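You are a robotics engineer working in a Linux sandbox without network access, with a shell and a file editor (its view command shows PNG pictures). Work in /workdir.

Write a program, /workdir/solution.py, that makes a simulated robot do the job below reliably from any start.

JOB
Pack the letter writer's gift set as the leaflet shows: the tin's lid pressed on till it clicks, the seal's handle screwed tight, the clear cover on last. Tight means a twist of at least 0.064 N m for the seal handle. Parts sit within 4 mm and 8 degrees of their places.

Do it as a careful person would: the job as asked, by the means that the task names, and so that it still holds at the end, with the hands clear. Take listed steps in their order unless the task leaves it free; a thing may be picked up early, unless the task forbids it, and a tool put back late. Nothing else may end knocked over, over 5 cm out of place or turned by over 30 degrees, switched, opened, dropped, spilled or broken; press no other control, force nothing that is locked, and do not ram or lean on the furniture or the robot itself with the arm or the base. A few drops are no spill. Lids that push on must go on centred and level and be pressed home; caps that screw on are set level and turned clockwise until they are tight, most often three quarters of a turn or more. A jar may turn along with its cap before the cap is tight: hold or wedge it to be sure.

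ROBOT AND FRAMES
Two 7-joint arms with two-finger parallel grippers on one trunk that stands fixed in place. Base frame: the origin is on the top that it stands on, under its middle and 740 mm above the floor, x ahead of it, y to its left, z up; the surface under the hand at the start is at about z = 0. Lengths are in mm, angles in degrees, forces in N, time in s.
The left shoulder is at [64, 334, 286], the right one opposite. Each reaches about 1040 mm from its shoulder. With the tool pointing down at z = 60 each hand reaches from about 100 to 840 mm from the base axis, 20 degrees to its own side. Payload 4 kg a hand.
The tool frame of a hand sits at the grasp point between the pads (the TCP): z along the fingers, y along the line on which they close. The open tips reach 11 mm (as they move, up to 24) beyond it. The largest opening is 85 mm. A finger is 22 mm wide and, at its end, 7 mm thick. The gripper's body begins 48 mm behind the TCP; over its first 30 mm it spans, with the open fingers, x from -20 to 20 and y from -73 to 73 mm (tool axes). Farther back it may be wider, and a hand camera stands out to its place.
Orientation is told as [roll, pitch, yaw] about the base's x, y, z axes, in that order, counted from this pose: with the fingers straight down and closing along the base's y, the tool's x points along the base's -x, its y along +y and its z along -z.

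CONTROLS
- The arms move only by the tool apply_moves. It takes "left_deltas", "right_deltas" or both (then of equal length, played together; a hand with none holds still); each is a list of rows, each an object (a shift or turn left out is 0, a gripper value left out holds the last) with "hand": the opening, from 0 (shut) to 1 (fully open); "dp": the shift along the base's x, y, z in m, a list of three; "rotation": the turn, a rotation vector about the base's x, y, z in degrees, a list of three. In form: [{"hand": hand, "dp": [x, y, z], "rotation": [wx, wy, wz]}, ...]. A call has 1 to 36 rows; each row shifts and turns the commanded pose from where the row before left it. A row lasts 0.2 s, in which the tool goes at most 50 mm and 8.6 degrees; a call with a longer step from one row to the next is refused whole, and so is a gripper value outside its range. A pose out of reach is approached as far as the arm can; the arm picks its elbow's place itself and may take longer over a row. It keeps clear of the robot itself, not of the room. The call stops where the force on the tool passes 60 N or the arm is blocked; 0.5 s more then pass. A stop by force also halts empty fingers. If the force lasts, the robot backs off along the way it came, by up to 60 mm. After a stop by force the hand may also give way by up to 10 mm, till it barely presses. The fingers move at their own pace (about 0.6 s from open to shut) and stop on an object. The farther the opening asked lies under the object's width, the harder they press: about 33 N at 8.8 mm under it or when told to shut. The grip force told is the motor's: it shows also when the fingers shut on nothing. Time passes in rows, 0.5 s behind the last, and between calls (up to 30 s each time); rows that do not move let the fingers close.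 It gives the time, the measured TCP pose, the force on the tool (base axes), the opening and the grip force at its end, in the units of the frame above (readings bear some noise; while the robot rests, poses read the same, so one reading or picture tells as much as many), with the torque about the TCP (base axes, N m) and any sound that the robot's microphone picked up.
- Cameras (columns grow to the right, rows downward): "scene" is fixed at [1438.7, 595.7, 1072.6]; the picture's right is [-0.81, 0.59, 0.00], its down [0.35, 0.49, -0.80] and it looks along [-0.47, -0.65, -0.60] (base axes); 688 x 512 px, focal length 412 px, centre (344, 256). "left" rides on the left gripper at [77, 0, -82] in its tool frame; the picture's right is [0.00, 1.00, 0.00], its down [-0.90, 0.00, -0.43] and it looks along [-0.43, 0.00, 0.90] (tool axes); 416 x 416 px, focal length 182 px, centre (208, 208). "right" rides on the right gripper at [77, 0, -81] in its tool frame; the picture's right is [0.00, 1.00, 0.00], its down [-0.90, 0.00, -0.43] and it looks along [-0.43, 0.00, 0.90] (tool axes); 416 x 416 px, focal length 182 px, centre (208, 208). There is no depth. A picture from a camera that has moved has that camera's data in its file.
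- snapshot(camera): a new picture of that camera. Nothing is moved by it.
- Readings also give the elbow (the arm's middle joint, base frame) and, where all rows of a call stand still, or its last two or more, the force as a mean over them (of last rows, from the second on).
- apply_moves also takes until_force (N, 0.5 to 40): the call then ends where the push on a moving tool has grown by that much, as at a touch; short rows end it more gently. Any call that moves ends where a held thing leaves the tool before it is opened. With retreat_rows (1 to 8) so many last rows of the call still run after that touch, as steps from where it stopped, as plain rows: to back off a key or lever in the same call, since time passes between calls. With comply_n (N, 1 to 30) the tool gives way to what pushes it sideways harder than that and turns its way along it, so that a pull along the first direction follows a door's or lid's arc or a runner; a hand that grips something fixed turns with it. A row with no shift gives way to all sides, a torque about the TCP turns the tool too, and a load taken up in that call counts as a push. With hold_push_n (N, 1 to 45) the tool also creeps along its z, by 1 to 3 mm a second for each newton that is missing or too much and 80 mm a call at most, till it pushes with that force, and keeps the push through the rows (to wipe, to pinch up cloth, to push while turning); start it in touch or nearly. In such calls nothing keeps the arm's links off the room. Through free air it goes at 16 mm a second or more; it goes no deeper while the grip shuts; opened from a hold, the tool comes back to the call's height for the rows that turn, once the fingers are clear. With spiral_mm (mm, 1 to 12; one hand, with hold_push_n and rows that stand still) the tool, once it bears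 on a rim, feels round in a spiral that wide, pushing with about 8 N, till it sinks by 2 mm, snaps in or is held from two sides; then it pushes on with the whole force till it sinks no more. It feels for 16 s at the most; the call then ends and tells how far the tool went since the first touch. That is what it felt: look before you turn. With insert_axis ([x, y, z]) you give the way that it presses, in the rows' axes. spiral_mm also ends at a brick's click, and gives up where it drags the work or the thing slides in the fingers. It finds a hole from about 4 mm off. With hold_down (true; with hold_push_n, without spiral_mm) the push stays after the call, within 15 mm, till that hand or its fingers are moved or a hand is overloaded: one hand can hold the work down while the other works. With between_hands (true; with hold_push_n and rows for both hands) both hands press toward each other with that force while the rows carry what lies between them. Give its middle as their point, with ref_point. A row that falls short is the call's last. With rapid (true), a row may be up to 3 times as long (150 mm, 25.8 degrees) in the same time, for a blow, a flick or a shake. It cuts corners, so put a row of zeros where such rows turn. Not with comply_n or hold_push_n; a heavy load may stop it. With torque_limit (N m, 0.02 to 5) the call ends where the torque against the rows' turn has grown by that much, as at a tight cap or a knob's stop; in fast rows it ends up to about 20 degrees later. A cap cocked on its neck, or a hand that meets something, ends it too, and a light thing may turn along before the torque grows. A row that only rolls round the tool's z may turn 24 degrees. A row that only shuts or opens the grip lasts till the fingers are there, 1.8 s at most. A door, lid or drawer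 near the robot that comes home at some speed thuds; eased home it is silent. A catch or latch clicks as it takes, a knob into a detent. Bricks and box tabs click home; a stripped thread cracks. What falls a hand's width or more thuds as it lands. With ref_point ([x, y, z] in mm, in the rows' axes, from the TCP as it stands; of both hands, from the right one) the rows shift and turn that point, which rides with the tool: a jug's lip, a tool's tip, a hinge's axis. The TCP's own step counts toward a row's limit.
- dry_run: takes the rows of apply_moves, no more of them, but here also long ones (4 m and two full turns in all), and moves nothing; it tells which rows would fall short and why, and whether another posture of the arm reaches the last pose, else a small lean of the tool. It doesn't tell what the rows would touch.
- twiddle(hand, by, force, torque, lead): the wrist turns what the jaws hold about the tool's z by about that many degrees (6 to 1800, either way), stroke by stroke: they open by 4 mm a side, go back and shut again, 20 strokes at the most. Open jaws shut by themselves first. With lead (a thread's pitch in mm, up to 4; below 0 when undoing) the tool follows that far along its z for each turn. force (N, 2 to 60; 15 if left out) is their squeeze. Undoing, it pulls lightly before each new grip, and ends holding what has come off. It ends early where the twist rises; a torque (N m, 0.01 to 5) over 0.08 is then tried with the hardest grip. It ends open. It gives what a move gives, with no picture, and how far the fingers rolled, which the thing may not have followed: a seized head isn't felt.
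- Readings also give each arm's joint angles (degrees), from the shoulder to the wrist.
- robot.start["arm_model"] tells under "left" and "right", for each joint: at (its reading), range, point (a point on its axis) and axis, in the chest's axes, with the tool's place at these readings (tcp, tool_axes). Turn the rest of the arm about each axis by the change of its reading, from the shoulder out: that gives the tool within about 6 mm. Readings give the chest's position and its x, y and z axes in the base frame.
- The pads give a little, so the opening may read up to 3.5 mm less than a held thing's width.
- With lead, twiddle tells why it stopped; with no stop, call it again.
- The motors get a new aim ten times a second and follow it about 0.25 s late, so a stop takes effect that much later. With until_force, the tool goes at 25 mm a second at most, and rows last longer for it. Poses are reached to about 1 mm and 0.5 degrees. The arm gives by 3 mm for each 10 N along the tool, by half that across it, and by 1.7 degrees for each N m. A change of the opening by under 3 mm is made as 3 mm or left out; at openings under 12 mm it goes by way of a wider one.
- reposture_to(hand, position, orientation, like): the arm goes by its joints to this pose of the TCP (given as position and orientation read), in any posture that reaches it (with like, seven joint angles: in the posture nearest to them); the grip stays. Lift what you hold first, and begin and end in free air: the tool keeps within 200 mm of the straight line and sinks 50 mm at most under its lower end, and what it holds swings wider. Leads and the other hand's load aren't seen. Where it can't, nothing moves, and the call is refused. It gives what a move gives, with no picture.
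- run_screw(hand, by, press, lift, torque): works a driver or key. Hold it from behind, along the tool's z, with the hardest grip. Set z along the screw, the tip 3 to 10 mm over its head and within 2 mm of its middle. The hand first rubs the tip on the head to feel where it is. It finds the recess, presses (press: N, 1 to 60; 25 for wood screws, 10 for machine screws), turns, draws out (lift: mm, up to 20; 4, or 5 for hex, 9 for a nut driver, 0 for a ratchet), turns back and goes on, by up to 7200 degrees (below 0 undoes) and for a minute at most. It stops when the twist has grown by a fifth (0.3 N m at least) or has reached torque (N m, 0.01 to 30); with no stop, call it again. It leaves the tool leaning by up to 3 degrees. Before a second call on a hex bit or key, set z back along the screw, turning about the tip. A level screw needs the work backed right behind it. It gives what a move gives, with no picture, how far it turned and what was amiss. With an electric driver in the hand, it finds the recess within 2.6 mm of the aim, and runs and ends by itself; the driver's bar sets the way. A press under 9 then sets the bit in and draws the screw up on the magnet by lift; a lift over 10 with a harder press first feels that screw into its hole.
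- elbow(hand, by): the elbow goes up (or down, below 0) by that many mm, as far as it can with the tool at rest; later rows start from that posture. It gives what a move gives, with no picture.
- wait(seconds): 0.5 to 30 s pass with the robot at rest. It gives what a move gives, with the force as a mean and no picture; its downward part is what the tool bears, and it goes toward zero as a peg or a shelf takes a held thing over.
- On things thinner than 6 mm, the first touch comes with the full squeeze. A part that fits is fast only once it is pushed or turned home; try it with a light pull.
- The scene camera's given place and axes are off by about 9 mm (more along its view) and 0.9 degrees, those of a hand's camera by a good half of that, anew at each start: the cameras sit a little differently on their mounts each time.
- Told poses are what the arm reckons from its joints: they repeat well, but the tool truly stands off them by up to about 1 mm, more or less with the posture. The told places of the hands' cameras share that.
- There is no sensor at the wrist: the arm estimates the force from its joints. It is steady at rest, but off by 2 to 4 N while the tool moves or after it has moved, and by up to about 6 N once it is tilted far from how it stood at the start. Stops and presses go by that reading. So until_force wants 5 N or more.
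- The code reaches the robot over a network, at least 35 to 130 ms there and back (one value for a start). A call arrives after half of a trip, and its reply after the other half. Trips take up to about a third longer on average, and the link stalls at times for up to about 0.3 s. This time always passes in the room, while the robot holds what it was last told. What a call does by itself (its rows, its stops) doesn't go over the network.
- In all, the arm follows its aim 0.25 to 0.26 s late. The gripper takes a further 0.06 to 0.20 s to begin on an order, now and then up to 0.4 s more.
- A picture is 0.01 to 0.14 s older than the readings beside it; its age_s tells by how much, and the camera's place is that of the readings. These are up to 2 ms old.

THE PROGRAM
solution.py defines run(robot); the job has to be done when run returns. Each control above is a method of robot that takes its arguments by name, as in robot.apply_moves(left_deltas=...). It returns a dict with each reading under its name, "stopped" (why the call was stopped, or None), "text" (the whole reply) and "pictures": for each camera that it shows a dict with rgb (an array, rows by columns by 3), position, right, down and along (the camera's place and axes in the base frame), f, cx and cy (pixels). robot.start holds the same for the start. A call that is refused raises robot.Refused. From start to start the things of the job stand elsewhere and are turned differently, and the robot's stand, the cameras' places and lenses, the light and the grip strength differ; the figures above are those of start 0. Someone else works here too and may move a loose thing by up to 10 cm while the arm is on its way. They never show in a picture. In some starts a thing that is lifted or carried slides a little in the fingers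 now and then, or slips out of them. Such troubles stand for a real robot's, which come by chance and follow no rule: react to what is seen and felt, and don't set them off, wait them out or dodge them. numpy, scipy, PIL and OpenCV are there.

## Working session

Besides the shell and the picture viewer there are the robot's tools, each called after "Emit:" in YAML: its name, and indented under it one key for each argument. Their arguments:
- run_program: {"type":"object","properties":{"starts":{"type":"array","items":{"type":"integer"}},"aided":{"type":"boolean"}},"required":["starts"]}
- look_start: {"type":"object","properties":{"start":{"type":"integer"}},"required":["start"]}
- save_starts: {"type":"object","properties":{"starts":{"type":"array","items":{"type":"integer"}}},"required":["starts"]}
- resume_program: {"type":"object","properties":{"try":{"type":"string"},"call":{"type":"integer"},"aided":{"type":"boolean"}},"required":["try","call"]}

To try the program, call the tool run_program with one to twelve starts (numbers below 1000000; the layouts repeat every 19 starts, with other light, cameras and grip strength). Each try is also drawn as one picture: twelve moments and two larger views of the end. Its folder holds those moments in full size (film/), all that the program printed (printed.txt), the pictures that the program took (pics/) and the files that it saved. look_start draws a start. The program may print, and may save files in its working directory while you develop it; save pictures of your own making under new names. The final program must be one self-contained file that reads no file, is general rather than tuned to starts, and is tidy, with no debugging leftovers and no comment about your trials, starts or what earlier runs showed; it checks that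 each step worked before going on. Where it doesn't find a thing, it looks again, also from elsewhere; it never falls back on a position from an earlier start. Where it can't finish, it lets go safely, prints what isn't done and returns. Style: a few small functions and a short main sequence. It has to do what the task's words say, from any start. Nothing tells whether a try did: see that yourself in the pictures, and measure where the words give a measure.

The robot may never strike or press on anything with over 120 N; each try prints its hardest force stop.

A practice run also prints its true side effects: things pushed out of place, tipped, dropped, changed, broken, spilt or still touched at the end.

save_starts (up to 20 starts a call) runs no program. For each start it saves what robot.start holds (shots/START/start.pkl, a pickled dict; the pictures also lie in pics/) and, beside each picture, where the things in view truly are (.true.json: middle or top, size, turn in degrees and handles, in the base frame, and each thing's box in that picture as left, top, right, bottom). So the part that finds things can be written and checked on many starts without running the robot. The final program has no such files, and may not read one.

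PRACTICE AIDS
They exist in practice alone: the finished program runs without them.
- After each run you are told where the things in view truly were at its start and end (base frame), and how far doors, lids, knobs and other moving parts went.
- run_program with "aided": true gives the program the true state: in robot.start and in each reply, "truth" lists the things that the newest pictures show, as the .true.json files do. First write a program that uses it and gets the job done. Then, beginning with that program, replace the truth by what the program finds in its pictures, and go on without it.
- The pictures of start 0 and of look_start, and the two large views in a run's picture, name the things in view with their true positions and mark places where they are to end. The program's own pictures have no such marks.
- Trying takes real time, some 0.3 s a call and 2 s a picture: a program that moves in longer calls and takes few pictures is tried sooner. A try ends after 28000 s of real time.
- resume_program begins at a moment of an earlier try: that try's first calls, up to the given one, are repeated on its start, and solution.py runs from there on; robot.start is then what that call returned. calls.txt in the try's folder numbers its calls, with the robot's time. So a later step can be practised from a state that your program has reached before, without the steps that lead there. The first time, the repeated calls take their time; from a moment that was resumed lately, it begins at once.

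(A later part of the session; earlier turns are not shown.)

```bash
cd /workdir; ls; ls dev dev/old runs; cat dev/build.sh; wc -l dev/*.py dev/old/*.py; cat dev/p0_geom.py dev/p1_set.py
```

```text
dev
pics
runs
shots
solution.py
start0
dev:
__pycache__
ba.pkl
ba.py
base.py
build.sh
data.py
leaf.py
lib.py
m1.py
m2.py
mech.py
old
p0_geom.py
p1_set.py
p2_hand.py
p3_view.py
p4_parts.py
p5_plan.py
rec.py
sheet.py
stats.py
t1.py
t2.py
t3.py
trays.pkl
u.py
x1.py

dev/old:
mech.py
p0_geom.py
p1_set.py
p2_hand.py
p3_view.py
p5_plan.py

runs:
002_start0
003_start0
004_start0
005_start0
006_start0
007_start0
008_start0
009_start15
009_start4
009_start9
cd /workdir/dev; cat p0_geom.py p1_set.py p2_hand.py p3_view.py $(ls p4_*.py 2>/dev/null) p5_plan.py > lib.py
(cat lib.py; echo "import sys; sys.path.insert(0,'/workdir/dev')"; cat $1) > ../solution.py
python3 -c "import ast;ast.parse(open('/workdir/solution.py').read())"
    69 dev/ba.py
    30 dev/base.py
    49 dev/data.py
    16 dev/leaf.py
   706 dev/lib.py
    27 dev/m1.py
    21 dev/m2.py
    96 dev/mech.py
   101 dev/p0_geom.py
   123 dev/p1_set.py
   127 dev/p2_hand.py
   206 dev/p3_view.py
   149 dev/p4_parts.py
     0 dev/p5_plan.py
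    27 dev/rec.py
    15 dev/sheet.py
    31 dev/stats.py
    32 dev/t1.py
    26 dev/t2.py
    10 dev/t3.py
    19 dev/u.py
    15 dev/x1.py
    96 dev/old/mech.py
   104 dev/old/p0_geom.py
    53 dev/old/p1_set.py
   127 dev/old/p2_hand.py
   196 dev/old/p3_view.py
   218 dev/old/p5_plan.py
  2689 total
"""Packs the letter writer's gift set as its leaflet shows.

Lengths are in mm, angles in degrees; a pose is a 4x4 matrix in the base frame.
The tray's frame has x toward its front (away from the leaflet) and its origin on the table.
"""
import itertools
from dataclasses import dataclass, field
from functools import cached_property

import cv2
import numpy as np
from scipy.spatial.transform import Rotation


# ---------------------------------------------------------------- geometry

def frame(x=0.0, y=0.0, z=0.0, yaw=0.0, pitch=0.0, roll=0.0):
    pose = np.eye(4)
    pose[:3, :3] = Rotation.from_euler("xyz", [roll, pitch, yaw], degrees=True).as_matrix()
    pose[:3, 3] = x, y, z
    return pose


DOWN = np.diag([-1.0, 1.0, -1.0, 1.0])
inv = np.linalg.inv


def apply(pose, points):
    return np.asarray(points, float) @ pose[:3, :3].T + pose[:3, 3]


def shifted(pose, x=0.0, y=0.0, z=0.0):
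    return frame(x, y, z) @ pose


def nudged(pose, change):
    """The pose after a shift and a turn (rotation vector) in its own axes."""
    step = np.eye(4)
    step[:3, :3] = Rotation.from_rotvec(change[3:6], degrees=True).as_matrix()
    step[:3, 3] = change[:3]
    return pose @ step


def wrap(angle):
    return (angle + 180.0) % 360.0 - 180.0


def heading(vector):
    return np.degrees(np.arctan2(vector[1], vector[0]))


def gap(a, b):
    return np.linalg.norm(a[:2, 3] - b[:2, 3])


def tilt(pose):
    return np.degrees(np.arccos(np.clip(pose[2, 2], -1.0, 1.0)))


def tool_angles(pose):
    """Yaw, pitch and roll of a tool pose, as the robot tells them."""
    return Rotation.from_matrix((pose @ DOWN)[:3, :3]).as_euler("xyz", degrees=True)[::-1]


def unit(vectors):
    return vectors / np.maximum(np.linalg.norm(vectors, axis=-1, keepdims=True), 1e-9)


def ring(radius, z, count=24):
    angle = np.arange(count) * 2 * np.pi / count
    return np.c_[radius * np.cos(angle), radius * np.sin(angle), np.full(count, float(z))]


def lathe(*profile):
    """Corner points of a convex turned solid, given as (radius, height) pairs."""
    return np.vstack([ring(radius, z) for radius, z in profile])


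def block(length, width, height, bevel=0.0):
    """Corner points of a box with rounded edges that stands on z = 0."""
    signs = np.array(list(itertools.product((-1, 1), repeat=3)))
    ball = np.array([v for v in itertools.product((0, 1), repeat=3) if any(v)], float)
    ball *= bevel / np.linalg.norm(ball, axis=1, keepdims=True)
    corner = np.array([length, width, height]) / 2 - bevel + ball
    return np.unique((signs[:, None] * corner).reshape(-1, 3), axis=0) + [0, 0, height / 2]


def lattice(*axes):
    return np.stack(np.meshgrid(*axes, indexing="ij"), -1).reshape(-1, len(axes)).astype(float)


def solve(misses, start, tolerance, stiffness, rounds=3):
    """Robust least squares; stiffness draws each unknown toward zero."""
    values, stiffness = np.array(start, float), np.square(stiffness) * np.ones(len(start))
    for _ in range(rounds):
        miss = misses(values)
        slopes = np.array([misses(values + 0.01 * axis) - miss for axis in np.eye(len(values))]) / 0.01
        weighted = slopes / (1 + (miss / tolerance) ** 2)
        values -= np.linalg.solve(weighted @ slopes.T + np.diag(stiffness), weighted @ miss + stiffness * values)
    return values, misses(values)



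# ---------------------------------------------------------------- the gift set

TRAY_SIZE, TRAY_TOP, POCKET_FLOOR = (150.0, 230.0), 20.0, 12.0
BOTTLE_POCKETS = [(-45.0, -88.0 + 42.0 * i) for i in range(4)]
STICK_POCKETS = [(30.0, -98.0 + 29.0 * i) for i in range(4)]
TIN_POCKET, DIE_POCKET, POST = (-45.0, 86.0), (30.0, 28.0), (35.0, 84.0)
LEAFLET_SIZE, LEAFLET_LEAN = (420.0, 297.0), 27.5

# Ranges of hue, saturation and value in a picture that is evened out to TABLE_COLOUR.
TABLE_COLOUR = np.array([1.0, 0.89, 0.72])
COLOURS = {
    "table": (29, 43, 0.235, 0.37, 0.4, 1.35),
    "red": (345, 371, 0.36, 1, 0, 9),
    "pink": (340, 376, 0.17, 0.45, 0.7, 9),
    "orange": (14, 28, 0.5, 1, 1.0, 9),
    "brown": (13, 29, 0.34, 1, 0, 1.0),
    "gold": (35, 50, 0.43, 1, 0, 9),
    "glint": (44, 66, 0.1, 1, 1.3, 9),
    "green": (62, 146, 0.12, 1, 0, 1.3),
    "teal": (146, 200, 0.15, 1, 0, 9),
    "blue": (205, 256, 0.1, 1, 0, 9),
    "purple": (257, 320, 0.12, 1, 0, 9),
    "black": (0, 360, 0, 0.24, 0, 0.68),
    "steel": (0, 360, 0, 0.22, 0.5, 9),
    "white": (20, 66, 0, 0.23, 1.1, 9),
}


@dataclass(eq=False)
class Shape:
    solids: list        # convex pieces as corner points; the part stands on z = 0
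    size: tuple         # length, width, height
    turns: int          # how often it looks the same in a full turn; 0 if it is round
    widths: tuple       # between the fingers, across y and across x; one value for a round grip
    pinch: float        # height of the fingertips over its foot
    entry: float        # how far over its place it first meets the pocket, post or partner
    waist: float = 0.0  # where on its axis it is taken once it lies; 0 if it never lies
    hole: float = 0.0   # radius of its bore
    clear: tuple = ()   # pieces that no picture shows


STICK = Shape([block(70, 15, 15, 1.0)], (70, 15, 15), 2, (15, 70), 6.5, 8)
BOTTLE = Shape([block(30, 30, 30, 3.0), lathe((11, 30), (11, 45), (10, 46))], (30, 30, 46), 4, (30, 30), 15, 8, 19)
DIE = Shape([block(24, 24, 14, 0.5), lathe((3, 14), (3, 23))], (24, 24, 24), 4, (24, 24), 6.5, 8, 8)
TIN = Shape([lathe((19, 0), (19, 22))], (38, 38, 22), 0, (38,), 10, 8, 12)
LID = Shape([lathe((20, 0), (20, 9), (19, 10))], (40, 40, 10), 0, (40,), 2, 5, 6)
HANDLE = Shape([lathe((9.5, 0), (9.5, 10)), lathe((7.5, 10), (7.5, 14)), lathe((7.5, 14), (12, 24), (12, 35), (6, 41))],
               (24, 24, 41), 0, (24,), 20, 5, 28.5)
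ROLL = Shape([lathe((21, 0), (21, 15))], (42, 42, 15), 0, (42,), 3, 0, 8, hole=16.0)
COVER = Shape([block(158, 20, 1) + [0, 0, 67], lathe((13, 78), (13, 91))], (158, 238, 91), 2, (26,), 72, 64,
              clear=(block(158, 238, 68),))


@dataclass(eq=False)
class Part:
    name: str
    shape: Shape
    colours: tuple      # the first of them always shows
    place: tuple        # of its foot, in the tray's frame
    pose: np.ndarray = None
    packed: bool = False

    def solids(self, pose=None):
        return [apply(self.pose if pose is None else pose, solid) for solid in (*self.shape.solids, *self.shape.clear)]

    def middle(self, pose=None):
        return apply(self.pose if pose is None else pose, [0, 0, self.shape.size[2] / 2])


def gift_set():
    """The parts in the leaflet's order."""
    parts = [Part(f"{colour} wax stick", STICK, (colour,), (*pocket, POCKET_FLOOR))
             for colour, pocket in zip(("red", "gold", "purple", "white"), STICK_POCKETS)]
    parts += [Part(f"{colours[0]} ink bottle", BOTTLE, colours, (*pocket, POCKET_FLOOR))
              for colours, pocket in zip((("blue",), ("green",), ("black",), ("orange", "brown")), BOTTLE_POCKETS)]
    parts += [Part("seal die", DIE, ("gold", "glint"), (*DIE_POCKET, POCKET_FLOOR)),
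              Part("nib tin", TIN, ("steel", "gold", "glint"), (*TIN_POCKET, POCKET_FLOOR)),
              Part("seal handle", HANDLE, ("brown", "gold", "glint"), (*DIE_POCKET, 31.0)),
              Part("tin lid", LID, ("red",), (*TIN_POCKET, 29.0))]
    parts += [Part(f"{name} tape roll", ROLL, (colour,), (*POST, TRAY_TOP + 15.0 * i))
              for i, (name, colour) in enumerate((("teal", "teal"), ("pink", "pink"), ("yellow", "gold")))]
    return parts + [Part("clear cover", COVER, ("red", "pink", "gold", "glint"), (0.0, 0.0, 8.0))]


@dataclass
class Bench:
    """What is known about the table and the things on it."""
    hands: list
    parts: list = field(default_factory=gift_set)
    tray: np.ndarray = None
    leaflet: np.ndarray = None      # on its lower edge, z up along the sheet

    def loose(self):
        return [part for part in self.parts if not part.packed]

    def missing(self):
        return [part for part in self.parts if part.pose is None]

    def place(self, part):
        return self.tray @ frame(*part.place)

    def move_tray(self, pose):
        for part in self.parts:
            if part.packed:
                part.pose = pose @ inv(self.tray) @ part.pose
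        self.tray = pose

    def tray_solids(self):
        return [apply(self.tray, block(TRAY_SIZE[0] + 8, TRAY_SIZE[1] + 8, TRAY_TOP)),
                apply(self.tray @ frame(*POST), lathe((14, TRAY_TOP), (14, 62)))]

    def fixtures(self):
        """Convex solids round the leaflet, the camera mast and the arms' feet."""
        width, height = LEAFLET_SIZE
        solids = [lathe((52, 0), (52, 45)), lathe((20, 0), (20, 800)), block(186, 54, 92) - [17, 0, 0]]
        solids += [lathe((50, 0), (50, 340)) + [*hand.shoulder[:2], 0] for hand in self.hands]
        for up in np.arange(0, height, 5.0):
            front = apply(self.leaflet, lattice([2], (-width / 2 - 2, width / 2 + 2), [up]))
            back = front - (height + 10 - up) * np.sin(np.radians(LEAFLET_LEAN)) * unit(self.leaflet[:3, 0] * [1, 1, 0])
            solids.append(np.vstack([front, back]) + [0, 0, 5])
        return solids
```

```bash
cd /workdir/dev; cat p2_hand.py p3_view.py
```

```text
# ---------------------------------------------------------------- the hands

FULL_OPENING = 85.0
WRIST_TO_TCP, LONGEST_REACH = 309.5, 722.0


class Trouble(Exception):
    """A step went wrong; the caller looks again and decides what to do."""


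def tip_reach(opening):
    """How far the fingertips stand beyond the TCP."""
    return np.sqrt(57.0 ** 2 - (opening / 2 - 5.4) ** 2) - 32.4


def finger_points(opening):
    """Points on the two fingers and their links, in the tool's frame."""
    tip, inner = tip_reach(opening), opening / 2
    sections = [(tip - back, 11.0, inner, inner + thick)
                for back, thick in ((0, 7), (6, 7), (12, 7.5), (19, 9), (25, 13), (31, 17), (38, 21))]
    sections += [(tip - 48, 19.0, inner, inner + 28), (-38.0, 20.0, inner / 2, 44 + opening / 3)]
    return np.vstack([lattice(np.linspace(-x, x, 5), side * np.linspace(near, far, 3), [z])
                      for z, x, near, far in sections for side in (-1, 1)])


BODY_POINTS = np.vstack([lattice((-20, 0, 20), np.linspace(-73, 73, 11), (-48, -78)),
                         *[ring(radius, -back, 16) for radius, back in ((38, 72), (42, 105), (47, 150),
                                                                        (48, 200), (48, 250), (50, 310))],
                         lattice((45, 60, 80, 100), (-25, 0, 25), (-68, -90, -115))])


class Hand:
    """One arm with its gripper and camera."""

    def __init__(self, robot, side):
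        self.robot, self.side = robot, side
        model = robot.start["arm_model"][side]
        self.shoulder = np.array([*model["point"][0][:2], robot.start["chest position"][2]])
        self.spin = -np.sign(np.dot(model["axis"][6], np.array(model["tool_axes"])[2]))
        self.mount = np.zeros(6)
        self.tray = self.table_colour = None
        self.jaws = FULL_OPENING
        self.aim = None
        self.read(robot.start, lost=True)
        self.home = self.pose

    def read(self, reply, lost=False):
        """Takes over the readings of a reply, and follows the commanded pose."""
        roll, pitch, yaw = reply[f"{self.side}_orientation"]
        self.pose = frame(*reply[f"{self.side}_position"], yaw, pitch, roll) @ DOWN
        self.opening = reply[f"{self.side}_opening"]
        self.wrist_turn = self.spin * reply[f"{self.side}_joint angles"][6]
        self.reply = reply
        if lost or reply["stopped"] or np.linalg.norm(self.pose[:3, 3] - self.aim[:3, 3]) > 4:
            self.aim = self.pose
        return reply

    def wrist(self, pose):
        return apply(pose, [0, 0, -WRIST_TO_TCP]) - self.shoulder

    def turn_at(self, pose):
        """About where the last joint stands at a pose; at 0 the camera is on the far side."""
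        return wrap(tool_angles(pose)[0] - heading(self.wrist(pose)) - 180.0)

    def sweep(self, poses, step=48.0, turn=8.0):
        """The poses on the way, turning so that the last joint keeps within its range."""
        way, start = [self.aim], np.r_[self.aim[:3, 3], tool_angles(self.aim)]
        wound = self.wrist_turn + wrap(self.turn_at(self.aim) - self.wrist_turn)
        for pose in poses:
            change = np.r_[pose[:3, 3], tool_angles(pose)] - start
            swing = wrap(heading(self.wrist(pose)) - heading(self.wrist(way[-1])))
            change[3] = wrap(change[3])
            if abs(wound + change[3] - swing) > 180 and abs(change[3]) > 15:
                change[3] = self.turn_at(pose) - wound + swing
            wound += change[3] - swing
            count = int(np.ceil(max(np.linalg.norm(change[:3]) / step, np.linalg.norm(change[3:]) / turn, 1)))
            way += [frame(*(start + change * (i + 1) / count)) @ DOWN for i in range(count)]
            start = start + change
        return way

    def rows(self, way):
        """Rows along the way, in whole tenths so that no rounding error adds up."""
        rows, position, axes = [], way[0][:3, 3], Rotation.from_matrix(way[0][:3, :3])
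        for pose in way[1:]:
            shift = np.round(pose[:3, 3] - position, 1)
            turn = np.round((Rotation.from_matrix(pose[:3, :3]) * axes.inv()).as_rotvec(degrees=True), 1)
            position, axes = position + shift, Rotation.from_rotvec(turn, degrees=True) * axes
            rows.append({"hand": self.jaws / FULL_OPENING, "dp": (shift / 1000).tolist(), "rotation": turn.tolist()})
        return rows

    def play(self, way, **options):
        """Moves along the way; returns why it stopped, or None."""
        for first in range(0, len(way) - 1, 36):
            piece = way[first:first + 37]
            self.aim = piece[-1]
            reply = self.robot.apply_moves(**{f"{self.side}_deltas": self.rows(piece)}, **options)
            if self.read(reply)["stopped"]:
                return reply["stopped"]
        return None

    def move(self, *poses, step=48.0):
        stopped = self.play(self.sweep(poses, step))
        if stopped or np.linalg.norm(self.pose[:3, 3] - poses[-1][:3, 3]) > 4:
            raise Trouble(f"the {self.side} hand did not get there: {stopped}")
        self.aim = self.aim + 0.35 * (self.pose - self.aim)
        self.aim[:3, :3] = Rotation.from_matrix(self.aim[:3, :3]).as_matrix()

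    def feel(self, pose, force=7.0, step=4.0):
        """Goes slowly to the pose, or until it touches; returns how far from it the tool stays."""
        self.play(self.sweep([pose], step), until_force=force)
        return np.linalg.norm(self.pose[:3, 3] - pose[:3, 3])

    def grip(self, opening):
        self.jaws = float(np.clip(opening, 0.0, FULL_OPENING))
        self.play([self.aim] * 2)

    def can_follow(self, poses):
        way = self.sweep(poses, 250.0, 60.0)
        try:
            return "every row is in reach" in self.robot.dry_run(**{f"{self.side}_deltas": self.rows(way)})["text"]
        except self.robot.Refused:
            return False

    def look(self):
        return View(self.robot.snapshot(camera=self.side)["pictures"][self.side], self)


# ---------------------------------------------------------------- pictures

class View:
    """A picture of a hand's camera, with the camera's place corrected by the hand's calibration."""

    def __init__(self, picture, hand):
        self.hand, self.tool, self.opening = hand, hand.pose, hand.opening
        self.told = np.eye(4)
        self.told[:3] = np.array([picture[key] for key in ("right", "down", "along", "position")]).T
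        self.focal, self.centre = picture["f"], np.array([picture["cx"], picture["cy"]]) - 0.5
        self.rgb = cv2.GaussianBlur(np.asarray(picture["rgb"], np.float32), (0, 0), 0.7)
        self.calibrate(hand.mount)

    def calibrate(self, mount):
        self.camera = nudged(self.told, mount)
        self.eye = self.camera[:3, 3]

    def project(self, points):
        local = (points - self.eye) @ self.camera[:3, :3]
        return self.centre + self.focal * local[..., :2] / np.maximum(local[..., 2:], 1.0)

    def ground(self, pixels, z=0.0):
        """Where the rays through the pixels meet the level z."""
        slope = (np.asarray(pixels, float) - self.centre) / self.focal
        rays = np.concatenate([slope, np.ones_like(slope[..., :1])], -1) @ self.camera[:3, :3].T
        return self.eye + rays * (z - self.eye[2]) / np.minimum(rays[..., 2:], -1e-3)

    def mask(self, solids, grow=0):
        """The pixels that convex solids cover."""
        mask = np.zeros(self.rgb.shape[:2], np.uint8)
        for solid in solids:
            pixels = self.project(solid[(solid - self.eye) @ self.camera[:3, 2] > 15])
            if len(pixels) > 2:
                cv2.fillConvexPoly(mask, cv2.convexHull(np.round(pixels * 8).astype(np.int32)), 1, shift=3)
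        return grown(mask, grow)

    @cached_property
    def free(self):
        """The pixels that the hand's own gripper does not hide."""
        points = apply(self.tool, finger_points(self.opening)).reshape(-1, 2, 15, 3)
        hidden = self.mask(points[first:first + 2, side].reshape(-1, 3)
                           for side in (0, 1) for first in range(len(points) - 1))
        hidden[320:] = hidden[0] = hidden[:, [0, -1]] = True
        return ~grown(hidden, 2)

    @cached_property
    def hsv(self):
        """Hue, saturation and value, evened out so that the table has TABLE_COLOUR everywhere."""
        ratio = (self.rgb + 4) / (self.hand.table_colour + 4)
        cast = np.ptp(ratio, axis=2) / ratio.mean(2)
        is_table = (np.exp(-(cast / 0.05) ** 2) * (ratio.mean(2) > 0.5) * self.free)[..., None]
        near = cv2.GaussianBlur(np.dstack([ratio * is_table, is_table]).astype(np.float32), (0, 0), 22) + 0.02
        evened = ratio * near[..., 3:] / near[..., :3] * TABLE_COLOUR
        return cv2.cvtColor(evened.astype(np.float32), cv2.COLOR_RGB2HSV)

    def coloured(self, *names):
        hue, saturation, value = np.moveaxis(self.hsv, 2, 0)
        return np.any([((hue - h0) % 360 <= h1 - h0) & (s0 <= saturation) & (saturation <= s1) & (v0 <= value) & (value <= v1)
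                       for h0, h1, s0, s1, v0, v1 in map(COLOURS.get, names)], axis=0)


def grown(mask, pixels):
    """The mask made wider, or narrower for a count below zero."""
    kernel = cv2.getStructuringElement(cv2.MORPH_ELLIPSE, (2 * abs(pixels) + 1,) * 2)
    return (cv2.dilate if pixels > 0 else cv2.erode)(mask.astype(np.uint8), kernel) > 0


def sample(image, pixels, mode=cv2.INTER_LINEAR):
    pixels = np.clip(pixels, -1e4, 1e4).astype(np.float32)
    if pixels.ndim == 2:
        return sample(image, pixels[None], mode)[0]
    return cv2.remap(image, pixels[..., 0], pixels[..., 1], mode)


def within(mask, pixels):
    return sample(mask.view(np.uint8), pixels, cv2.INTER_NEAREST) > 0


def find_steps(image, pixels, normals, reach, strength):
    """Looks along each normal for the strongest step; returns its pixel and its strength."""
    along = np.arange(-reach - 1.0, reach + 1.01, 0.25)
    profile = sample(image, pixels[:, None] + along[:, None] * normals[:, None], cv2.INTER_CUBIC)
    response, along = strength(profile[:, 4:] - profile[:, :-4]), along[2:-2]
    best = response.argmax(1)
    inner = np.clip(best, 2, len(along) - 3)
    before, peak, after = (response[np.arange(len(best)), inner + k] for k in (-2, 0, 2))
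    offset = along[inner] + 0.25 * (before - after) / np.minimum(before - 2 * peak + after, -1e-3)
    return pixels + np.clip(offset, -reach, reach)[:, None] * normals, np.where(best == inner, peak, 0.0)


def rectangle_rim(x, y, length, width, spacing=5.0):
    """Points on a level rectangle's sides with their outward normals."""
    rims = []
    for axis, sign in itertools.product((0, 1), (-1, 1)):
        half, across = (length / 2, width / 2)[axis], (width / 2, length / 2)[axis] - 2.5
        rim = np.zeros((int(2 * across / spacing) + 1, 4))
        rim[:, axis], rim[:, 1 - axis], rim[:, 2 + axis] = sign * half, np.linspace(-across, across, len(rim)), sign
        rims.append(rim + [x, y, 0, 0])
    return np.vstack(rims)


def tray_rims():
    """Points on the edges of the tray's top, with normals that point onto the bright top."""
    circle = ring(1.0, 0)[:, :2]
    rims = np.vstack([rectangle_rim(0, 0, *TRAY_SIZE) * [1, 1, -1, -1], rectangle_rim(*DIE_POCKET, 25.8, 25.8),
                      *[rectangle_rim(*pocket, 31.7, 31.7) for pocket in BOTTLE_POCKETS],
                      *[rectangle_rim(*pocket, 71.8, 16.8) for pocket in STICK_POCKETS],
                      np.c_[TIN_POCKET + 19.7 * circle, circle]])
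    return np.c_[rims[:, :2], np.full(len(rims), TRAY_TOP)], np.c_[rims[:, 2:], np.zeros(len(rims))]


RIM_POINTS, RIM_NORMALS = tray_rims()


def match_rims(view, free, tray, reach):
    """Pairs points of the tray's rims with the edges that a picture shows."""
    pixels = view.project(apply(tray, RIM_POINTS))
    along = view.project(apply(tray, RIM_POINTS + 0.1 * np.cross([0, 0, 1], RIM_NORMALS))) - pixels
    onto = view.project(apply(tray, RIM_POINTS + 0.1 * RIM_NORMALS)) - pixels
    normals = unit(along[:, ::-1] * [1, -1])
    normals *= np.sign((normals * onto).sum(1, keepdims=True))
    found, strength = find_steps(view.rgb, pixels, normals, reach, lambda step: step.mean(2))
    good = (strength > 5) & within(free, pixels)
    return RIM_POINTS[good], found[good], normals[good]


def level_change(x, y, yaw):
    return np.array([x, y, 0, 0, 0, yaw])


def fit_tray(views, tray, reaches, mount=None, hiding=()):
    """Fits the tray's pose, and the camera's mount if one is given, to the rims in the views."""
    def misses(unknown):
        moved = nudged(tray, level_change(*unknown[:3]))
        if mount is not None:
            for view in views:
                view.calibrate(unknown[3:])
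        return np.concatenate([((view.project(apply(moved, points)) - found) * normals).sum(1)
                               for view, (points, found, normals) in zip(views, matches)])

    unknown = np.zeros(3) if mount is None else np.r_[np.zeros(3), mount]
    stiffness = [0.3, 0.3, 3.0] if mount is None else [0.1, 0.1, 0.3, 0.4, 0.4, 0.4, 3.0, 3.0, 3.0]
    frees = [view.free & ~view.mask(hiding, 1) for view in views]
    for reach in reaches:
        moved = nudged(tray, level_change(*unknown[:3]))
        matches = [match_rims(view, free, moved, reach) for view, free in zip(views, frees)]
        unknown, miss = solve(misses, unknown, reach / 5, stiffness)
    return nudged(tray, level_change(*unknown[:3])), unknown[3:], np.sum(np.abs(miss) < 0.5)


def tray_pattern(scale):
    """The tray's top as seen from above: bright, with dark pockets."""
    pattern = np.zeros((170, 250), np.float32)
    pattern[10:160, 10:240] = 1
    pockets = [(p, 32, 32) for p in BOTTLE_POCKETS] + [(p, 72, 17) for p in STICK_POCKETS] + [(DIE_POCKET, 26, 26)]
    for (x, y), length, width in pockets:
        pattern[int(85 + x - length / 2):int(85 + x + length / 2), int(125 + y - width / 2):int(125 + y + width / 2)] = 0
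    for (x, y), radius in ((TIN_POCKET, 20), (POST, 14)):
        cv2.circle(pattern, (int(125 + y), int(85 + x)), radius, 0, -1)
    return cv2.resize(pattern, None, fx=1 / scale, fy=1 / scale, interpolation=cv2.INTER_AREA)


def search_tray(view, scale=3.0):
    """The best match for the tray anywhere in a picture, as (likeness, pose)."""
    pattern, grey, finds = tray_pattern(scale), view.rgb.mean(2), []
    span = np.arange(-480, 480, scale)
    plane = lattice(span, span, [TRAY_TOP]).reshape(len(span), len(span), 3)
    for yaw in range(0, 360, 4):
        points = apply(frame(*view.ground([208, 150])[:2], 0, yaw), plane)
        top = sample(grey, view.project(points))
        likeness = cv2.matchTemplate(np.where(top > 0, top, 100).astype(np.float32), pattern, cv2.TM_CCOEFF_NORMED)
        row, column = np.unravel_index(likeness.argmax(), likeness.shape)
        middle = points[row + pattern.shape[0] // 2, column + pattern.shape[1] // 2]
        finds.append((likeness[row, column], frame(*middle[:2], 0, yaw)))
    return max(finds, key=lambda find: find[0])



def table_colour(views, tray):
    """The colour that a camera gives to the table round the tray."""
    rim = rectangle_rim(0, 0, TRAY_SIZE[0] + 70, TRAY_SIZE[1] + 70)[:, :2]
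    pixels = [view.project(apply(tray, np.c_[rim, np.zeros(len(rim))])) for view in views]
    colours = np.vstack([sample(view.rgb, spots)[within(view.free, spots)] for view, spots in zip(views, pixels)])
    brightness = colours.mean(1, keepdims=True)
    return np.median(colours / brightness, axis=0) * np.median(brightness)


def find_leaflet(views, tray):
    """The leaflet's pose: paper, which is paler than the table, within its edges and none beyond them."""
    width, height = LEAFLET_SIZE
    along, up = np.linspace(-0.48, 0.48, 30) * width, np.linspace(0.03, 0.6, 12) * height
    inside = np.vstack([lattice([0], along, [5]), lattice([0], (5 - width / 2, width / 2 - 5), up)])
    outside = np.vstack([lattice([5], along, [-5]), lattice([0], (-5 - width / 2, width / 2 + 5), up)])
    best = np.array([-140.0, 0.0, 0.0])
    for steps in ((8, 8, 2.5), (2, 1, 0.7)):
        trials = best + lattice(np.arange(-8, 9), np.arange(-18, 19), np.arange(-6, 7)) * steps
        poses = [tray @ frame(x, y, 0, yaw, -LEAFLET_LEAN) for x, y, yaw in trials]
        inner, outer = (np.array([apply(pose, points) for pose in poses]) for points in (inside, outside))
        score = np.zeros(len(poses))
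        for view in views:
            pale = np.clip((0.26 - view.hsv[..., 1]) / 0.06, 0, 1)
            a, b = view.project(inner), view.project(outer)
            score += ((sample(pale, a) - sample(pale, b)) * within(view.free, a) * within(view.free, b)).sum(1)
        best = trials[score.argmax()]
    return poses[score.argmax()]
```

```bash
cd /workdir/dev; cat p4_parts.py; cat data.py t3.py rec.py
```

```text
# ---------------------------------------------------------------- the parts in pictures

WORK_AREA = (-340.0, -480.0), (290.0, 560.0)        # corners in the tray's frame
LIKE_ENOUGH = 0.62

# How stiffly a fit holds the shifts along and the turns about the base's axes.
RESTING = np.array([0.02, 0.02, 50, 50, 50, 0.02])
FALLEN = np.array([0.05, 0.05, 0.1, 0.06, 0.06, 0.02])
GRIPPED = np.array([50, 50, 0.05, 50, 50, 0.3])


class Sight:
    """What one view can tell about one part, leaving out the pixels that the given solids cover."""

    def __init__(self, view, part, hiding=()):
        self.view, self.part = view, part
        self.free = view.free & ~view.mask(hiding, 2)
        self.own, self.key = view.coloured(*part.colours), view.coloured(part.colours[0])
        self.evidence = np.where(self.own, 1.0, np.where(view.coloured("table"), 0.0, 0.45)).astype(np.float32)

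    def silhouette(self, pose):
        shape = self.part.shape
        mask = self.view.mask(apply(pose, solid) for solid in shape.solids)
        if shape.hole:
            facing = shape.size[2] * (apply(inv(pose), self.view.eye)[2] > 0)
            mask &= ~self.view.mask([apply(pose, ring(shape.hole, facing))])
        return mask

    def shown(self, pose):
        """The share of the part that would be in view."""
        return within(self.free, self.view.project(apply(pose, np.vstack(self.part.shape.solids)))).mean()

    def likeness(self, pose, spill=1.5):
        """Near 1 if the part's colours fill its silhouette and end at its outline."""
        mask = self.silhouette(pose)
        inside, around = grown(mask, -1) & self.free, grown(mask, 4) & ~grown(mask, 1) & self.free
        if inside.sum() < 12 or not around.any():
            return 0.0
        lack = max(0.12 - self.key[inside].mean(), 0.0)
        return self.evidence[inside].mean() - spill * self.own[around].mean() - 2 * lack

    def edges(self, pose, reach):
        """Pairs points of the part's outline with the steps that the picture shows near them."""
        points, normals = map(np.vstack, zip(*[outline(self.view, solid, pose) for solid in self.part.shape.solids]))
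        pixels = self.view.project(apply(pose, points))
        if reach > 1.5:
            found, strength = find_steps(cv2.blur(self.evidence, (3, 3)), pixels, normals, reach, lambda step: -50 * step)
        else:
            found, strength = find_steps(self.view.rgb, pixels, normals, reach, lambda step: np.linalg.norm(step, axis=2))
        good = (strength > 5) & within(self.free, pixels) & ~within(self.silhouette(pose), pixels + 2 * normals)
        return points[good], found[good], normals[good]

    def blobs(self):
        """The middle of each patch of the part's colours, with its area."""
        patches = grown(grown(self.own & self.free, 1), -1).astype(np.uint8)
        _, _, sizes, middles = cv2.connectedComponentsWithStats(patches)
        return [(middle, area) for middle, area in zip(middles[1:], sizes[1:, cv2.CC_STAT_AREA]) if area > 25]


def outline(view, solid, pose, count=64):
    """Points of a convex solid that lie on its outline, with their outward normals in the picture."""
    pixels = view.project(apply(pose, solid))
    order = cv2.convexHull(pixels.astype(np.float32), returnPoints=False)[:, 0]
    order = np.r_[order, order[0]]
    sides = np.diff(pixels[order], axis=0)
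    ends = np.r_[0, np.cumsum(np.linalg.norm(sides, axis=1))]
    along = np.arange(0.5, ends[-1], max(ends[-1] / count, 1.5))
    points = np.column_stack([np.interp(along, ends, column) for column in solid[order].T])
    return points, unit(sides[np.searchsorted(ends, along) - 1][:, ::-1] * [1, -1])


def fit_part(sights, pose, stiffness, reaches=(6, 3, 1.5, 1.2)):
    """The pose near the given one whose outline best matches the pictures."""
    pivot = frame(*sights[0].part.middle(pose))

    def changed(change):
        return nudged(pivot, change) @ inv(pivot) @ pose

    def misses(change):
        moved = changed(change)
        return np.concatenate([((sight.view.project(apply(moved, points)) - found) * normals).sum(1)
                               for sight, (points, found, normals) in zip(sights, matches)])

    change = np.zeros(6)
    for reach in reaches:
        matches = [sight.edges(changed(change), reach) for sight in sights]
        change, _ = solve(misses, change, reach / 3, stiffness, rounds=2)
    return changed(change)


def resting_poses(part, view, pixel, level, fallen):
    """Poses on a level that put the part's middle on the ray through a pixel."""
    shape = part.shape
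    attitudes = [frame(yaw=yaw) for yaw in range(0, 360 // shape.turns if shape.turns else 1, 10)]
    if shape.waist and (fallen or shape is HANDLE):
        attitudes += [frame(yaw=yaw, pitch=84 if shape is HANDLE else 90) for yaw in range(0, 360, 15)]
    for attitude in attitudes:
        attitude[2, 3] = level - np.vstack(part.solids(attitude))[:, 2].min()
        bulk = apply(attitude, np.mean([solid.mean(0) for solid in shape.solids], axis=0))
        yield shifted(attitude, *(view.ground(pixel, bulk[2]) - bulk))


def judge(sights, pose, stiffness):
    """Fits a pose to the sights that show it; gives (likeness, pose)."""
    sights = [sight for sight in sights if sight.shown(pose) > 0.7]
    if not sights:
        return 0.0, pose
    pose = fit_part(sights, pose, stiffness)
    return np.mean([sight.likeness(pose) for sight in sights]), pose


def candidates(bench, sights, fallen, on_tray):
    """Poses that explain patches of the part's colours, as (likeness, pose)."""
    part, finds = sights[0].part, []
    for sight in sights:
        for pixel, area in sight.blobs():
            spot = apply(inv(bench.tray), sight.view.ground(pixel, 15.0))[:2]
            over_tray = np.all(np.abs(spot) < np.add(TRAY_SIZE, 30) / 2)
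            if np.any(spot != np.clip(spot, *WORK_AREA)) or (on_tray and not over_tray):
                continue
            poses = [pose for level in ((12, 20, 28) if on_tray else (0,))
                     for pose in resting_poses(part, sight.view, pixel, level, fallen)]
            if any(gap(poses[0], pose) < 8 and likeness > 0.8 for likeness, pose in finds):
                continue
            if 0.25 < area / max(sight.silhouette(poses[0]).sum(), 1) < 4:
                best = sorted(poses, key=sight.likeness)[-3:]
                if sight.likeness(best[-1]) > 0.2:
                    finds += [judge(sights, pose, FALLEN if on_tray else RESTING) for pose in best]
    return finds


def hiding(bench, part, on_tray=False):
    """The solids whose pixels say nothing about a part."""
    others = [solid for other in bench.parts if other is not part and other.pose is not None for solid in other.solids()]
    return bench.fixtures() + bench.tray_solids()[on_tray:] + others


def find_parts(bench, parts, views, fallen=False, on_tray=False):
    """Gives each of the parts the best pose that no better candidate takes; the cover goes first, as it hides others."""
    for group in ([part for part in parts if part.shape is COVER], [part for part in parts if part.shape is not COVER]):
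        finds = [(likeness, part, pose) for part in group for likeness, pose in
                 candidates(bench, [Sight(view, part, hiding(bench, part, on_tray)) for view in views], fallen, on_tray)]
        for likeness, part, pose in sorted(finds, key=lambda find: -find[0]):
            taken = any(other.pose is not None and np.linalg.norm(other.middle() - part.middle(pose)) < 20
                        for other in group)
            if likeness > LIKE_ENOUGH and part.pose is None and not taken:
                part.pose = pose
import glob,pickle,types
from lib import *
from PIL import Image
import u
class H: pass
def mkhand(side,rep,mount):
    h=H(); r,p,y=rep[side+'_orientation']; h.pose=frame(*rep[side+'_position'],y,p,r)@DOWN; h.opening=rep[side+'_opening']; h.mount=np.array(mount,float); h.side=side; h.shoulder=np.array([60,330 if side=="left" else -330,286.]); return h
def cals(run):
    out={}
    for l in open(f'{run}/log.txt'):
        if l.startswith('CAL'):
            w=l.replace('[',' ').replace(']',' ').split(); n=[float(x) for x in w[2:]]
            out[w[1]]=(np.array(n[:6]),frame(n[6],n[7],0,n[8]))
    return out
def load_run(run,pick=lambda m:True):
    run=glob.glob(f'/workdir/runs/{run}*')[0]
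    f=sorted((x for x in glob.glob(run+'/pics/*.png') if '/000_' not in x),key=lambda x:int(x.split('/')[-1].split('_')[0])); meta=pickle.load(open(run+'/meta.pkl','rb')); c=cals(run); V=[]
    for k,(x,m) in enumerate(zip(f,meta)):
        if not pick(m): continue
        v=View(dict(m['pic'],rgb=np.array(Image.open(x).convert('RGB'))),mkhand(m['side'],m['rep'],c[m['side']][0])); v.meta=m; v.file=x; v.k=k; v.tray=c[m['side']][1]; V.append(v)
    for side in c:
        W=[View(dict(m['pic'],rgb=np.array(Image.open(x).convert('RGB'))),mkhand(side,m['rep'],c[side][0])) for x,m in zip(f,meta) if m['tag']=='cal' and m['side']==side]
        col=table_colour(W,c[side][1])
        for v in V:
            if v.hand.side==side: v.hand.table_colour=col
    return V
def start_views(s):
    st=u.load(s); return [View(st['pictures'][k],mkhand(k,st,np.zeros(6))) for k in ('left','right')]
def tpose(t,part):
    c=np.array(t['centre']); h=t['size'][2]; yaw=t['yaw']+(90 if part.shape in (STICK,COVER) else 0)
    if t['tilt']<20: return frame(c[0],c[1],t['foot_top_z'][0],yaw)
    return frame(*c,yaw,-t['tilt'])@frame(z=-h/2)
def tile(ims,out,cols,scale=1,labels=None):
    ims=[cv2.resize(np.clip(i,0,255).astype(np.uint8),None,fx=scale,fy=scale,interpolation=cv2.INTER_CUBIC if scale>1 else cv2.INTER_AREA) for i in ims]
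    h=max(i.shape[0] for i in ims); w=max(i.shape[1] for i in ims); S=np.zeros((-(-len(ims)//cols)*h,cols*w,3),np.uint8)
    for k,i in enumerate(ims):
        if i.ndim==2: i=np.dstack([i]*3)
        i=np.ascontiguousarray(i)
        if labels: cv2.putText(i,str(labels[k]),(2,12),0,0.42,(255,255,0),1)
        S[k//cols*h:k//cols*h+i.shape[0],k%cols*w:k%cols*w+i.shape[1]]=i
    Image.fromarray(S).save('/workdir/pics/'+out)
def mkbench(V):
    b=Bench([mkhand(s,u.load(0),np.zeros(6)) for s in ('left','right')]); b.tray=V[-1].tray; b.leaflet=find_leaflet([v for v in V if v.meta['tag']=='cal'],b.tray); return b
def err(part,t):
    T=tpose(t,part); d=part.middle()-np.array(t['centre']); sh=part.shape
    if t['tilt']>20 or tilt(part.pose)>20: a=np.degrees(np.arccos(np.clip(T[:3,2]@part.pose[:3,2],-1,1)))
    elif sh.turns: a=wrap((heading(part.pose[:,0])-heading(T[:,0]))*sh.turns)/sh.turns
    else: a=0
    return np.r_[d,a]
from data import *
import time,sys,lib
for run in sys.argv[1:]:
    V=load_run(run,lambda m:m['tag'] in('cal','survey')); b=mkbench(V); t=time.time()
    S=[v for v in V if v.meta['tag']=='survey']
    find_parts(b,b.parts,S); print(run,'time',round(time.time()-t,1))
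    for p in b.parts:
        if p.pose is None: print('  ',p.name,'MISSING'); continue
        L=[round(s.likeness(p.pose),2) for s in [Sight(v,p,hiding(b,p)) for v in S] if s.shown(p.pose)>.7]
        print('  ',p.name[:12],err(p,V[-1].meta['truth'][p.name]).round(1),*L)
import pickle, time, numpy as np
def log(*a):
    with open('log.txt','a') as f: print(*a,file=f)
class Rec:
    """Development wrapper: logs calls and keeps the truth beside each picture."""
    def __init__(s,r): s.r=r; s.start=r.start; s.Refused=r.Refused; s.truth={}; s.meta=[]; s.tag=''; s.n=0; s.last=r.start; s.upd(r.start); s.t0=time.time()
    def upd(s,rep):
        for t in rep.get('truth') or []: s.truth[t['name'].replace('small ','')]=t
    def __getattr__(s,name):
        f=getattr(s.r,name)
        def g(**kw):
            t=time.time()
            try: rep=f(**kw)
            except s.Refused as e: log('REFUSED',name,e); raise
            s.upd(rep)
            if name!='dry_run': s.n+=1
            if name=='snapshot':
                c=kw['camera']; s.meta.append(dict(tag=s.tag,side=c,n=s.n,truth=dict(s.truth),rep={k:v for k,v in s.last.items() if k not in('pictures','truth','text')},pic={k:v for k,v in rep['pictures'][c].items() if k!='rgb'}))
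                pickle.dump(s.meta,open('meta.pkl','wb')); log(f'#{s.n} snap {len(s.meta)-1} {c} {s.tag}')
            elif name=='dry_run': log('   dry',list(kw)[0][:5],rep['text'][:260].replace('\n',' | '),f'{time.time()-t:.1f}')
            else:
                s.last=rep
                side=kw.get('hand') or ('left' if 'left_deltas' in kw else 'right'); rows=kw.get(side+'_deltas',[])
                extra=[l for l in rep['text'].split('\n') if not l.startswith(('left','right','chest','clock'))]
                log(f"#{s.n} [{rep['clock']:.0f}|{time.time()-s.t0:.0f}] {name[:5]} {side} n={len(rows)} { {k:v for k,v in kw.items() if 'deltas' not in k and k!='hand'} or ''} p={rep[side+'_position']} o={rep[side+'_orientation']} F={rep[side+'_wrist_force']} op={rep[side+'_opening']} g={rep[side+'_gripper_force']} q={[round(q) for q in rep[side+'_joint angles']]} {' | '.join(extra)}")
            return rep
        return g
```

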